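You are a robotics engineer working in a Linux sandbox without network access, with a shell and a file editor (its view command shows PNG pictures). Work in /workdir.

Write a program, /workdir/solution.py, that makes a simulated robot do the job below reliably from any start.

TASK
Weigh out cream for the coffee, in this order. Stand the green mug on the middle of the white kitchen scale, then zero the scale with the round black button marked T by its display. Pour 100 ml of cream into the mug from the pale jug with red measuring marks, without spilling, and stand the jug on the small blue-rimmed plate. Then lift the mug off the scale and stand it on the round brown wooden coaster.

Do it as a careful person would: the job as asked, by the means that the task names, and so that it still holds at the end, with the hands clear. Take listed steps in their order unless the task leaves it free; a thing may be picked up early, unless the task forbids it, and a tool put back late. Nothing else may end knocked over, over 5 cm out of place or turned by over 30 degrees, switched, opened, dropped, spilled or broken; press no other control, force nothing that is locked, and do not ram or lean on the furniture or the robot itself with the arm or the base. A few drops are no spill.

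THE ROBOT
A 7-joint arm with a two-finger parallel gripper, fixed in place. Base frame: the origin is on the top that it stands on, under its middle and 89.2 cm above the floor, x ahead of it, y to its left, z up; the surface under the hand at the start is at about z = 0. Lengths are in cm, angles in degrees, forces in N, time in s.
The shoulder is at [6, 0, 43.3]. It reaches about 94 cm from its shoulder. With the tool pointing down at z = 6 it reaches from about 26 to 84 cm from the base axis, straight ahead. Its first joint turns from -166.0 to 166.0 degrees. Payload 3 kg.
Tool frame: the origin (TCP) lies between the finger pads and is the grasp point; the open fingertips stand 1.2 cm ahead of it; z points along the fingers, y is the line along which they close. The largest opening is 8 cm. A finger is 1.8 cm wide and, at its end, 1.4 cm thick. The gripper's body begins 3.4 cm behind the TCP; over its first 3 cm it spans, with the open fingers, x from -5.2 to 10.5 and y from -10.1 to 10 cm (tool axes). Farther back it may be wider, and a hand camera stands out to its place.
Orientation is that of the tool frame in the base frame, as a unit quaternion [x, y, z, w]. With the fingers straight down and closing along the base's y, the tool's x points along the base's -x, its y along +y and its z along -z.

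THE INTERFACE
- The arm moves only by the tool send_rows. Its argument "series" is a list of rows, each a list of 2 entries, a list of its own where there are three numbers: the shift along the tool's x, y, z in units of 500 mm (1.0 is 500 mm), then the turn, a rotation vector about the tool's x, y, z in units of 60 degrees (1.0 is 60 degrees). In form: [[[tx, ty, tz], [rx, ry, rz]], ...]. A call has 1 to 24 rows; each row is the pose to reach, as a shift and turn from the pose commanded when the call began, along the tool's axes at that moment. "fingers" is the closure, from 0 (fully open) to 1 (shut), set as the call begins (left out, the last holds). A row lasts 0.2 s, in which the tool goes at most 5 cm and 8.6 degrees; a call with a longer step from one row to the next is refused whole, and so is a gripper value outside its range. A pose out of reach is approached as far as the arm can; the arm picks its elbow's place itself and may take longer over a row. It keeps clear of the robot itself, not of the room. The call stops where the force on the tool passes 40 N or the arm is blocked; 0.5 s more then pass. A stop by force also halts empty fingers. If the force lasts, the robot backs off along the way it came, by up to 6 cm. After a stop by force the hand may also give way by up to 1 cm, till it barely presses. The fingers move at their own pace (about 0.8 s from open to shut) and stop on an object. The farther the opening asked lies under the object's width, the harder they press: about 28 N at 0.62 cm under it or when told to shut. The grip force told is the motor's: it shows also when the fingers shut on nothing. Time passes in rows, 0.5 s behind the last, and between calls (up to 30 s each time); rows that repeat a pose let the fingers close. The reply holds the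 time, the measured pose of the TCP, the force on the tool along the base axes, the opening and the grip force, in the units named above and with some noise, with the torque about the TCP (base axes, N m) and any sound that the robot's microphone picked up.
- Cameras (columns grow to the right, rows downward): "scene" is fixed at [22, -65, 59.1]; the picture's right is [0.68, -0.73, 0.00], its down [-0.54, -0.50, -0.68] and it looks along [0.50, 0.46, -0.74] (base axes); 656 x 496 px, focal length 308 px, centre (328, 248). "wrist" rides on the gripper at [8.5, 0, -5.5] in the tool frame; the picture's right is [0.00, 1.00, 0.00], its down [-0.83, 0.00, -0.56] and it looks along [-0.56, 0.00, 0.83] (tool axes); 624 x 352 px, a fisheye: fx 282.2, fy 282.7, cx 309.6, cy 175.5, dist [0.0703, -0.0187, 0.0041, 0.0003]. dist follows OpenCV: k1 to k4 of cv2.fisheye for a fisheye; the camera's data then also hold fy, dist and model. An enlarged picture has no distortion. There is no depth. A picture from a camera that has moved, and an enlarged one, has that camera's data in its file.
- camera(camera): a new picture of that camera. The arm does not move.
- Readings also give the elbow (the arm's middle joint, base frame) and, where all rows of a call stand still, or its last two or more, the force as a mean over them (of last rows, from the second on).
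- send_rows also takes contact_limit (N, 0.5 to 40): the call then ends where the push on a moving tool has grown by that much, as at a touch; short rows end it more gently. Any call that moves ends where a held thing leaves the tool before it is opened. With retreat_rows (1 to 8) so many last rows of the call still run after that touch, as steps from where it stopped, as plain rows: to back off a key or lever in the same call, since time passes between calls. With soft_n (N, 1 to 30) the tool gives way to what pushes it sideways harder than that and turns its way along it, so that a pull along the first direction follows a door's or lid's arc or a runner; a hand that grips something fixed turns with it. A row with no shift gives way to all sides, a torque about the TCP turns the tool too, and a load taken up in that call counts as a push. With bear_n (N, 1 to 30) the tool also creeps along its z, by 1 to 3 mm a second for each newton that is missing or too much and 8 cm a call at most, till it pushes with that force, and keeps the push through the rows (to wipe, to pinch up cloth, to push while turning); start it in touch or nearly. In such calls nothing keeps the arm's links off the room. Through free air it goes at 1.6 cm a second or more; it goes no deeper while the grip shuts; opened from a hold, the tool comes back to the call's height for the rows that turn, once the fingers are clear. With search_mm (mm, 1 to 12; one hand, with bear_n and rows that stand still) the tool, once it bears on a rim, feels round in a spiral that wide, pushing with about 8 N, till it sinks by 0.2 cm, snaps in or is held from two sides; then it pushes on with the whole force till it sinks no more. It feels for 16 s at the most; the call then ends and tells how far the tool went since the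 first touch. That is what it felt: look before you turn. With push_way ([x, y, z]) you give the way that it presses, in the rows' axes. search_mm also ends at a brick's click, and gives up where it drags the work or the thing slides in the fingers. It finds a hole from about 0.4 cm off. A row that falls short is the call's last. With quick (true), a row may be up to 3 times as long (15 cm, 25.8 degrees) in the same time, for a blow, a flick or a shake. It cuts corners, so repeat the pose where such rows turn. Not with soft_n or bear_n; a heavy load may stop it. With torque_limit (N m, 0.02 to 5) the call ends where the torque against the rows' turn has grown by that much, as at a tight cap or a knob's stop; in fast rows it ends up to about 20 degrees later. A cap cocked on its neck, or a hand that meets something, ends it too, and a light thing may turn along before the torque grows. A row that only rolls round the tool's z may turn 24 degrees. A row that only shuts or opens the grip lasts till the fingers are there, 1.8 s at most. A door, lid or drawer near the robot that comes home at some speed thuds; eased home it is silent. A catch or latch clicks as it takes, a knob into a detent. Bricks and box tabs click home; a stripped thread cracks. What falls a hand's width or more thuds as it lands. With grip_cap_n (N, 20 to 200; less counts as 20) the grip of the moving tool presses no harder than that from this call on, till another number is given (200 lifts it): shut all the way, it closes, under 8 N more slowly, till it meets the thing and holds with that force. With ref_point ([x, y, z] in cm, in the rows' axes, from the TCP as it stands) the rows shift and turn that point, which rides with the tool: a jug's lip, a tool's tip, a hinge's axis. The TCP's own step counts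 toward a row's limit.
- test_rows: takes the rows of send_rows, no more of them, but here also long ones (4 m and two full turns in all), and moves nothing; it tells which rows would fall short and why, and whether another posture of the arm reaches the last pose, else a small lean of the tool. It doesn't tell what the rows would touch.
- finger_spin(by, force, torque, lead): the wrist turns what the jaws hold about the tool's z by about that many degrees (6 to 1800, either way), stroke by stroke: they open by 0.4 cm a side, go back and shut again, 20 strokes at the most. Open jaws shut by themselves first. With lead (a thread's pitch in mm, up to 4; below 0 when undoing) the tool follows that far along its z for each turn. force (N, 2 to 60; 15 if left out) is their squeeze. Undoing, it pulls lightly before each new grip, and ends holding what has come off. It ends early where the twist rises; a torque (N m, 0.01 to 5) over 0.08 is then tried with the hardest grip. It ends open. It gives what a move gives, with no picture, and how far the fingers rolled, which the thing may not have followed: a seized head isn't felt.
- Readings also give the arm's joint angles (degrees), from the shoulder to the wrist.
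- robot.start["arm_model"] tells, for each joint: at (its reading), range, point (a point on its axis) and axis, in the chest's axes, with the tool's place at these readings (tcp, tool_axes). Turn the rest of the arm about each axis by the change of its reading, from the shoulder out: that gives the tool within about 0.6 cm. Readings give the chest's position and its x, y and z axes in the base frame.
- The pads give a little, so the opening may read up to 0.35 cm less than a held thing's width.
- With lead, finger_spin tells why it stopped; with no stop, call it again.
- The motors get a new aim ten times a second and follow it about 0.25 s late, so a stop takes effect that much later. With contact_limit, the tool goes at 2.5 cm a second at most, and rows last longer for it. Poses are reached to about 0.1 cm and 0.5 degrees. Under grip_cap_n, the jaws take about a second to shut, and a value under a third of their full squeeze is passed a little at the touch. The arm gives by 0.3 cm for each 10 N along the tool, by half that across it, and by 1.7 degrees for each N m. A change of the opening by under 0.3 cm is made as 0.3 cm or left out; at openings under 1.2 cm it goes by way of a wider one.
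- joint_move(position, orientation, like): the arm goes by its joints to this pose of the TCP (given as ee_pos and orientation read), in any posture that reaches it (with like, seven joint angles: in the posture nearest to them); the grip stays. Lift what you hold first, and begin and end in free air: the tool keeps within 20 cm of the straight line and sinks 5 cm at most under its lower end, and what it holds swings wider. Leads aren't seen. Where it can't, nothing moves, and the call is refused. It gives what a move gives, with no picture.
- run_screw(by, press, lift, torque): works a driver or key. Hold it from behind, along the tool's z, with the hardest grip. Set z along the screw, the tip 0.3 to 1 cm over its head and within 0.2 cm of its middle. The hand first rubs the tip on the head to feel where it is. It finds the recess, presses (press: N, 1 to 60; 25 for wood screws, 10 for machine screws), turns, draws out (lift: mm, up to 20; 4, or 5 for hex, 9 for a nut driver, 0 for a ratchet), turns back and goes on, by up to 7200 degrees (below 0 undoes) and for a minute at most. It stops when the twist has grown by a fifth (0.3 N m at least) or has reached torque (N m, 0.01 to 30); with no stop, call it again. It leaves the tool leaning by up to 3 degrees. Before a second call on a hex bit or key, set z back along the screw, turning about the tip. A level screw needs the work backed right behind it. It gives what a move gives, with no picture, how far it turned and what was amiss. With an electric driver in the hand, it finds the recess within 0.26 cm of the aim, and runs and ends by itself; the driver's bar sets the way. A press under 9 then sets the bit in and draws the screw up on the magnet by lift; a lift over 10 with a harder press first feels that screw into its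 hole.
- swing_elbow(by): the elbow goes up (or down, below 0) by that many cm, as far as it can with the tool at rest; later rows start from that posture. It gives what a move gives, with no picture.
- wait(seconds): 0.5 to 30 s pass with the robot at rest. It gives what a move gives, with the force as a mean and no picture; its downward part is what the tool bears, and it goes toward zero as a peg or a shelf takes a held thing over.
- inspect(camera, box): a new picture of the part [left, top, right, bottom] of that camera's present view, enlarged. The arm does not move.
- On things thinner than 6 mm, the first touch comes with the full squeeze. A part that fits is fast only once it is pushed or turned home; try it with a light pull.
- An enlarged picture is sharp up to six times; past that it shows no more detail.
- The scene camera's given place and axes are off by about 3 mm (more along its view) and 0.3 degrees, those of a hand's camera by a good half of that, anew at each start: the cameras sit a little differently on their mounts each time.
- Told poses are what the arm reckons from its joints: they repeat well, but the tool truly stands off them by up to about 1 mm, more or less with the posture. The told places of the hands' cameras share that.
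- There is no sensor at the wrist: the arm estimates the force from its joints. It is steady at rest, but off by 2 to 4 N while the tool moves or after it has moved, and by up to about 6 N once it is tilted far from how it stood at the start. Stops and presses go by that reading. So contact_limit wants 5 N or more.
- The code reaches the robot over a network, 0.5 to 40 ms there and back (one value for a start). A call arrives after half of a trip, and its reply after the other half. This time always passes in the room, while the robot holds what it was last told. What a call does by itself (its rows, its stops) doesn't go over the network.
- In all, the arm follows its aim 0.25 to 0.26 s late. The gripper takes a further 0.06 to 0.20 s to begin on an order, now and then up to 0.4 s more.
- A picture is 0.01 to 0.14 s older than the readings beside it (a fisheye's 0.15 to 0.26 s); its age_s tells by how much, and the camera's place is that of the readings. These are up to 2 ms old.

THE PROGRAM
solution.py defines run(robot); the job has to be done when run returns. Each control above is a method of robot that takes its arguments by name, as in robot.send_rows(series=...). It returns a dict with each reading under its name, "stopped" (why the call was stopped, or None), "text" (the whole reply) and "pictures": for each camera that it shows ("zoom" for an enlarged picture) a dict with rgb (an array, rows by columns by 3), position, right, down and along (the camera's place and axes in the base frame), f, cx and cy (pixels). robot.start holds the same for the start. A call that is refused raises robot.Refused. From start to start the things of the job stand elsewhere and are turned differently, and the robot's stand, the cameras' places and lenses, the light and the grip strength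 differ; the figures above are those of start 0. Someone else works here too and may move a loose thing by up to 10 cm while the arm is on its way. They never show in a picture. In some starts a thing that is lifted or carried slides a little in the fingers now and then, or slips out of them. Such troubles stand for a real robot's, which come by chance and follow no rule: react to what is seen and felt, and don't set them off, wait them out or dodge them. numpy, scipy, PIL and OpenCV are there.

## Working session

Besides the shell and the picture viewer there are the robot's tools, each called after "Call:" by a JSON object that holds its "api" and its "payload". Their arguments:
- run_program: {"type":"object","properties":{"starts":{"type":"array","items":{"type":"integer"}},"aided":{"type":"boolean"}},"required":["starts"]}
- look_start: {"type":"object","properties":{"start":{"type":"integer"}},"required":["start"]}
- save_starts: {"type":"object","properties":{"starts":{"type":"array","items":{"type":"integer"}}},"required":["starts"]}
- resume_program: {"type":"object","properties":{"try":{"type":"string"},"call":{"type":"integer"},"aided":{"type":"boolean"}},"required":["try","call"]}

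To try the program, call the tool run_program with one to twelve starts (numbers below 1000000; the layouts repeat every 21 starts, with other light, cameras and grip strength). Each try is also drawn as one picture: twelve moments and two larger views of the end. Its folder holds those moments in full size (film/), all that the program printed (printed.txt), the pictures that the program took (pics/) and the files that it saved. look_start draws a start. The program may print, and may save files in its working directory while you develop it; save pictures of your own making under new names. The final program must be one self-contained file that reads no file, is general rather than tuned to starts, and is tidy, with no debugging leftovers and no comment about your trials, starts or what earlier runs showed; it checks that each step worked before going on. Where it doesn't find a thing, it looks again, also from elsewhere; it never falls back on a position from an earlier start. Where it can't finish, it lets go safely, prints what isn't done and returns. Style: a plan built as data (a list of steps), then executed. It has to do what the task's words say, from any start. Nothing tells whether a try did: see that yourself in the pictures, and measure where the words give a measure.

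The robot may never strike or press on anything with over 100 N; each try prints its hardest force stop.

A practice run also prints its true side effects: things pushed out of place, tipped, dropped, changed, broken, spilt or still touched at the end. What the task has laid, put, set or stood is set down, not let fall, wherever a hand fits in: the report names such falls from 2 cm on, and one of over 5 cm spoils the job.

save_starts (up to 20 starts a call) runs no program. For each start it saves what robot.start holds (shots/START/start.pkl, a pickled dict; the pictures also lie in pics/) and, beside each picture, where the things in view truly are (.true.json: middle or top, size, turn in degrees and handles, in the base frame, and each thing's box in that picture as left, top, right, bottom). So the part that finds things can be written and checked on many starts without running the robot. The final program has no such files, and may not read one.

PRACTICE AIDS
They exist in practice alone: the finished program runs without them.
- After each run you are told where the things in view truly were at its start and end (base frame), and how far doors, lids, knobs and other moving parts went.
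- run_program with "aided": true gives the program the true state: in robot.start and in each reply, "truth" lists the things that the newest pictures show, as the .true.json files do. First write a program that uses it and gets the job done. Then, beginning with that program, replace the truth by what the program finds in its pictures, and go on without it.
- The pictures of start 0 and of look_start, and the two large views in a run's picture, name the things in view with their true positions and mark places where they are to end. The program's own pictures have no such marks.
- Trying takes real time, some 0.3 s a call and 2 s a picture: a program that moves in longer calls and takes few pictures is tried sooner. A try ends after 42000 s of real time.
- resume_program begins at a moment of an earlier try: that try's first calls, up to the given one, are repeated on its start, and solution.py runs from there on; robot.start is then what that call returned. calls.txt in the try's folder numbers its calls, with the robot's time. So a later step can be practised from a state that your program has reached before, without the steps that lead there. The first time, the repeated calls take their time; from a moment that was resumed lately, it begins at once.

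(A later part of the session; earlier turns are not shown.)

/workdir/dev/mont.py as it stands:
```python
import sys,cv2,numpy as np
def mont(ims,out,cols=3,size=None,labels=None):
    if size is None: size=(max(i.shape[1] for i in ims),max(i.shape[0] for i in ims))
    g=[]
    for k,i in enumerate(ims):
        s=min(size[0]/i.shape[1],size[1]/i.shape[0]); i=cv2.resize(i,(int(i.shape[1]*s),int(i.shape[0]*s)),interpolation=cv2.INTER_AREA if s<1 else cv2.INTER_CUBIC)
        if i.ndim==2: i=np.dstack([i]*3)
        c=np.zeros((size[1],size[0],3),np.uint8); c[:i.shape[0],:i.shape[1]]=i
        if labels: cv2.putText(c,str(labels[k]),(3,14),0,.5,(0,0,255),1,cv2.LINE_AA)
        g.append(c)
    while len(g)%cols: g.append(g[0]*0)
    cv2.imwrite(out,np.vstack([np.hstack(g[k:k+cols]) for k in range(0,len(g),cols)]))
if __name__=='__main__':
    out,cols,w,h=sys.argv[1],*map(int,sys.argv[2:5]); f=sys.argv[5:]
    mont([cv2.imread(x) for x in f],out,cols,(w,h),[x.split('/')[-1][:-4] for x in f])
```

View /workdir/dev/m2.png

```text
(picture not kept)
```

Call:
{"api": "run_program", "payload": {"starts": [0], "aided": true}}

```text
start 0: the program ran to its end; ended at 174 s after 144 calls; force stops 0; side effects: none; picture: runs/009_start0/film.png
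truly, at the start (base frame, cm): green mug middle [34.5, 0.9, 4.9], turned 5.0 degrees; kitchen scale pan top [46.2, -24.8, 1.8], turned -45.0 degrees; kitchen scale tare button middle [42.7, -36.0, 1.9], slid to -0.0 (shut 0.0, open 0.2); pitcher of cream middle [53.3, -47.1, 6.0], turned 9.0 degrees; used side plate middle [60.9, -68.4, 1.0], turned -137.0 degrees; birch coaster middle [25.2, -44.5, 0.4], turned 52.0 degrees; kitchen scale middle [44.9, -26.1, 0.9], turned -45.0 degrees
truly, at the end (base frame, cm): green mug middle [47.6, -24.2, 6.7], turned 20.0 degrees; kitchen scale pan top [46.2, -24.8, 1.8], turned -45.0 degrees; kitchen scale tare button middle [42.7, -36.0, 1.9], slid to -0.0 (shut 0.0, open 0.2); pitcher of cream middle [53.2, -47.3, 6.0], turned 13.0 degrees; used side plate middle [60.9, -68.4, 1.0], turned -137.0 degrees; birch coaster middle [25.2, -44.5, 0.4], turned 52.0 degrees; kitchen scale middle [44.9, -26.1, 0.9], turned -45.0 degrees
truly, parts that move: kitchen scale tare button slides from 0 (shut) to 2 (open) mm: -0 at the start, -0 to 1.6 on the way, -0 at the end
   3.  54. -16.] [-6.5, -8.7, -0.5, 161.4, 2.5, 53.3, -15.6] dt 2.1 None fkerr [ 0.01 -0.02 -0.01]
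at t 7.7 gap 2.4 0.1 F [1.1, -0.5, 2.9] [0.15, -0.08, -0.04] [34.5, 0.9, 4.9] 5.0 0 in tool [-3.54  2.91  3.47] [-8.26  3.01  0.06]
shut t 10.8 gap 0.58 28.6 F [1.3, 0.5, 2.5] [0.1, -0.11, -0.1] [34.2, 1.0, 5.0] 9.0 1 in tool [-3.23  3.06  3.5 ] [-7.9   3.58  0.15]
lifted t 13.4 gap 0.58 27.9 F [0.9, -0.3, -3.5] [-0.03, 0.11, -0.09] [34.1, 0.9, 9.9] 9.0 1 in tool [-3.28  3.04  3.54] [-7.96  3.6   0.21]
stopped stopped in row 10: the force on the tool changed by as much as was asked; the commanded pose now lies on the row's line, as far along as the tool got
[ 0.04119239 -0.02096332  0.06      ]
down t 22.1 gap 0.58 28.2 F [0.3, -1.1, -1.9] [-0.05, -0.06, -0.05] [47.6, -24.3, 6.8] 19.0 1 in tool [-3.28  3.06  3.54] [-8.02  3.61  0.19]
free t 26.4 gap 2.38 0.0 F [2.3, -0.3, 0.4] [-0.02, 0.05, -0.05] [47.6, -24.2, 6.7] 20.0 0 in tool [-8.37  1.39 14.29] [-13.02   2.03  10.99]
[ 45.95553791 -24.79853525   0.        ] [ 46.2 -24.8   1.8]
jp [ 42.7 -36.   24.1] e 0.00 [ -45.   12.    0.  135.   -0.   33. -117.] [-41.9, 12.2, -2.5, 134.7, 1.0, 33.3, -117.7] dt 2.5 None fkerr [-0.01  0.05 -0.05]
stopped stopped in row 9: the force on the tool changed by as much as was asked; the commanded pose now lies on the row's line, as far along as the tool got
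jp [ 52.5 -51.4  24.3] e 0.00 [-47.  37.  -0.  93.   0.  50. -67.] [-47.4, 37.5, -0.6, 92.6, 0.6, 49.9, -67.2] dt 1.9 None fkerr [-0.04  0.   -0.04]
lifted t 48.0 gap 0.46 27.6 F [-0.6, 0.2, -6.7] [-0.17, -0.19, 0.03] [53.1, -47.2, 13.8] 12.0 1 in tool [-1.94  3.76  4.44] [-7.72  3.04  4.43]
pour dir [0.01745241 0.9998477  0.        ]
52.0 57.2 53  [44.5, 53.0, -73.7, 144.3, -45.6, 0.5, 33.7]
53.0 66.6 54  [45.6, 53.8, -73.9, 144.4, -45.2, 1.5, 34.5]
54.0 75.9 55  [45.9, 54.3, -74.1, 144.4, -45.1, 1.6, 34.7]
55.0 85.3 56 .0]] [47.4, 55.9, -74.5, 144.6, -44.8, 1.9, 35.6]
56.0 94.7 57  [47.9, 56.5, -74.5, 144.7, -44.7, 2.4, 35.8]
57.0 104.1 58  [49.1, 57.6, -75.1, 145.1, -44.4, 2.1, 36.8]
58.0 113.5 59  [49.9, 59.4, -75.3, 145.2, -44.3, 1.6, 37.6]
59.0 122.9 60  [50.6, 59.7, -75.3, 145.3, -44.0, 2.7, 38.0]
60.0 132.3 61  [51.5, 60.9, -75.3, 145.4, -43.7, 3.0, 38.7]
61.0 141.7 62  [52.2, 61.8, -75.5, 145.6, -43.5, 3.0, 39.4]
62.0 151.1 63  [52.9, 62.5, -75.6, 145.7, -43.4, 3.7, 39.7]
after t 165.3 gap 0.46 27.9 F [0.0, -0.2, -4.6] [-0.04, 0.05, 0.02] [47.8, -35.8, 15.8] -8.0 1 in tool [-1.91  3.79  4.38] [-7.73  3.11  4.37]
```

```bash
cd /workdir; cat > dev/showlog.py <<'E'
import sys; sys.path.insert(0,'dev')
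from base import *
from mont import mont
L=pickle.load(open(sys.argv[1]+'/log.pkl','rb'))
big=('pour',)
S=[(t,c) for t,c,_ in L if t not in big and not c.get('model')]; B=[(t,c) for t,c,_ in L if t in big]
mont([c['rgb'][200:340,150:520,::-1] for t,c in S],'dev/m.png',8,(150,57),[t for t,c in S])
mont([c['rgb'][...,::-1] for t,c in B[2:6]],'dev/m2.png',2,(560,330),[t for t,c in B])
E
python3 dev/showlog.py runs/009_start0
```

```text
(no output)
```

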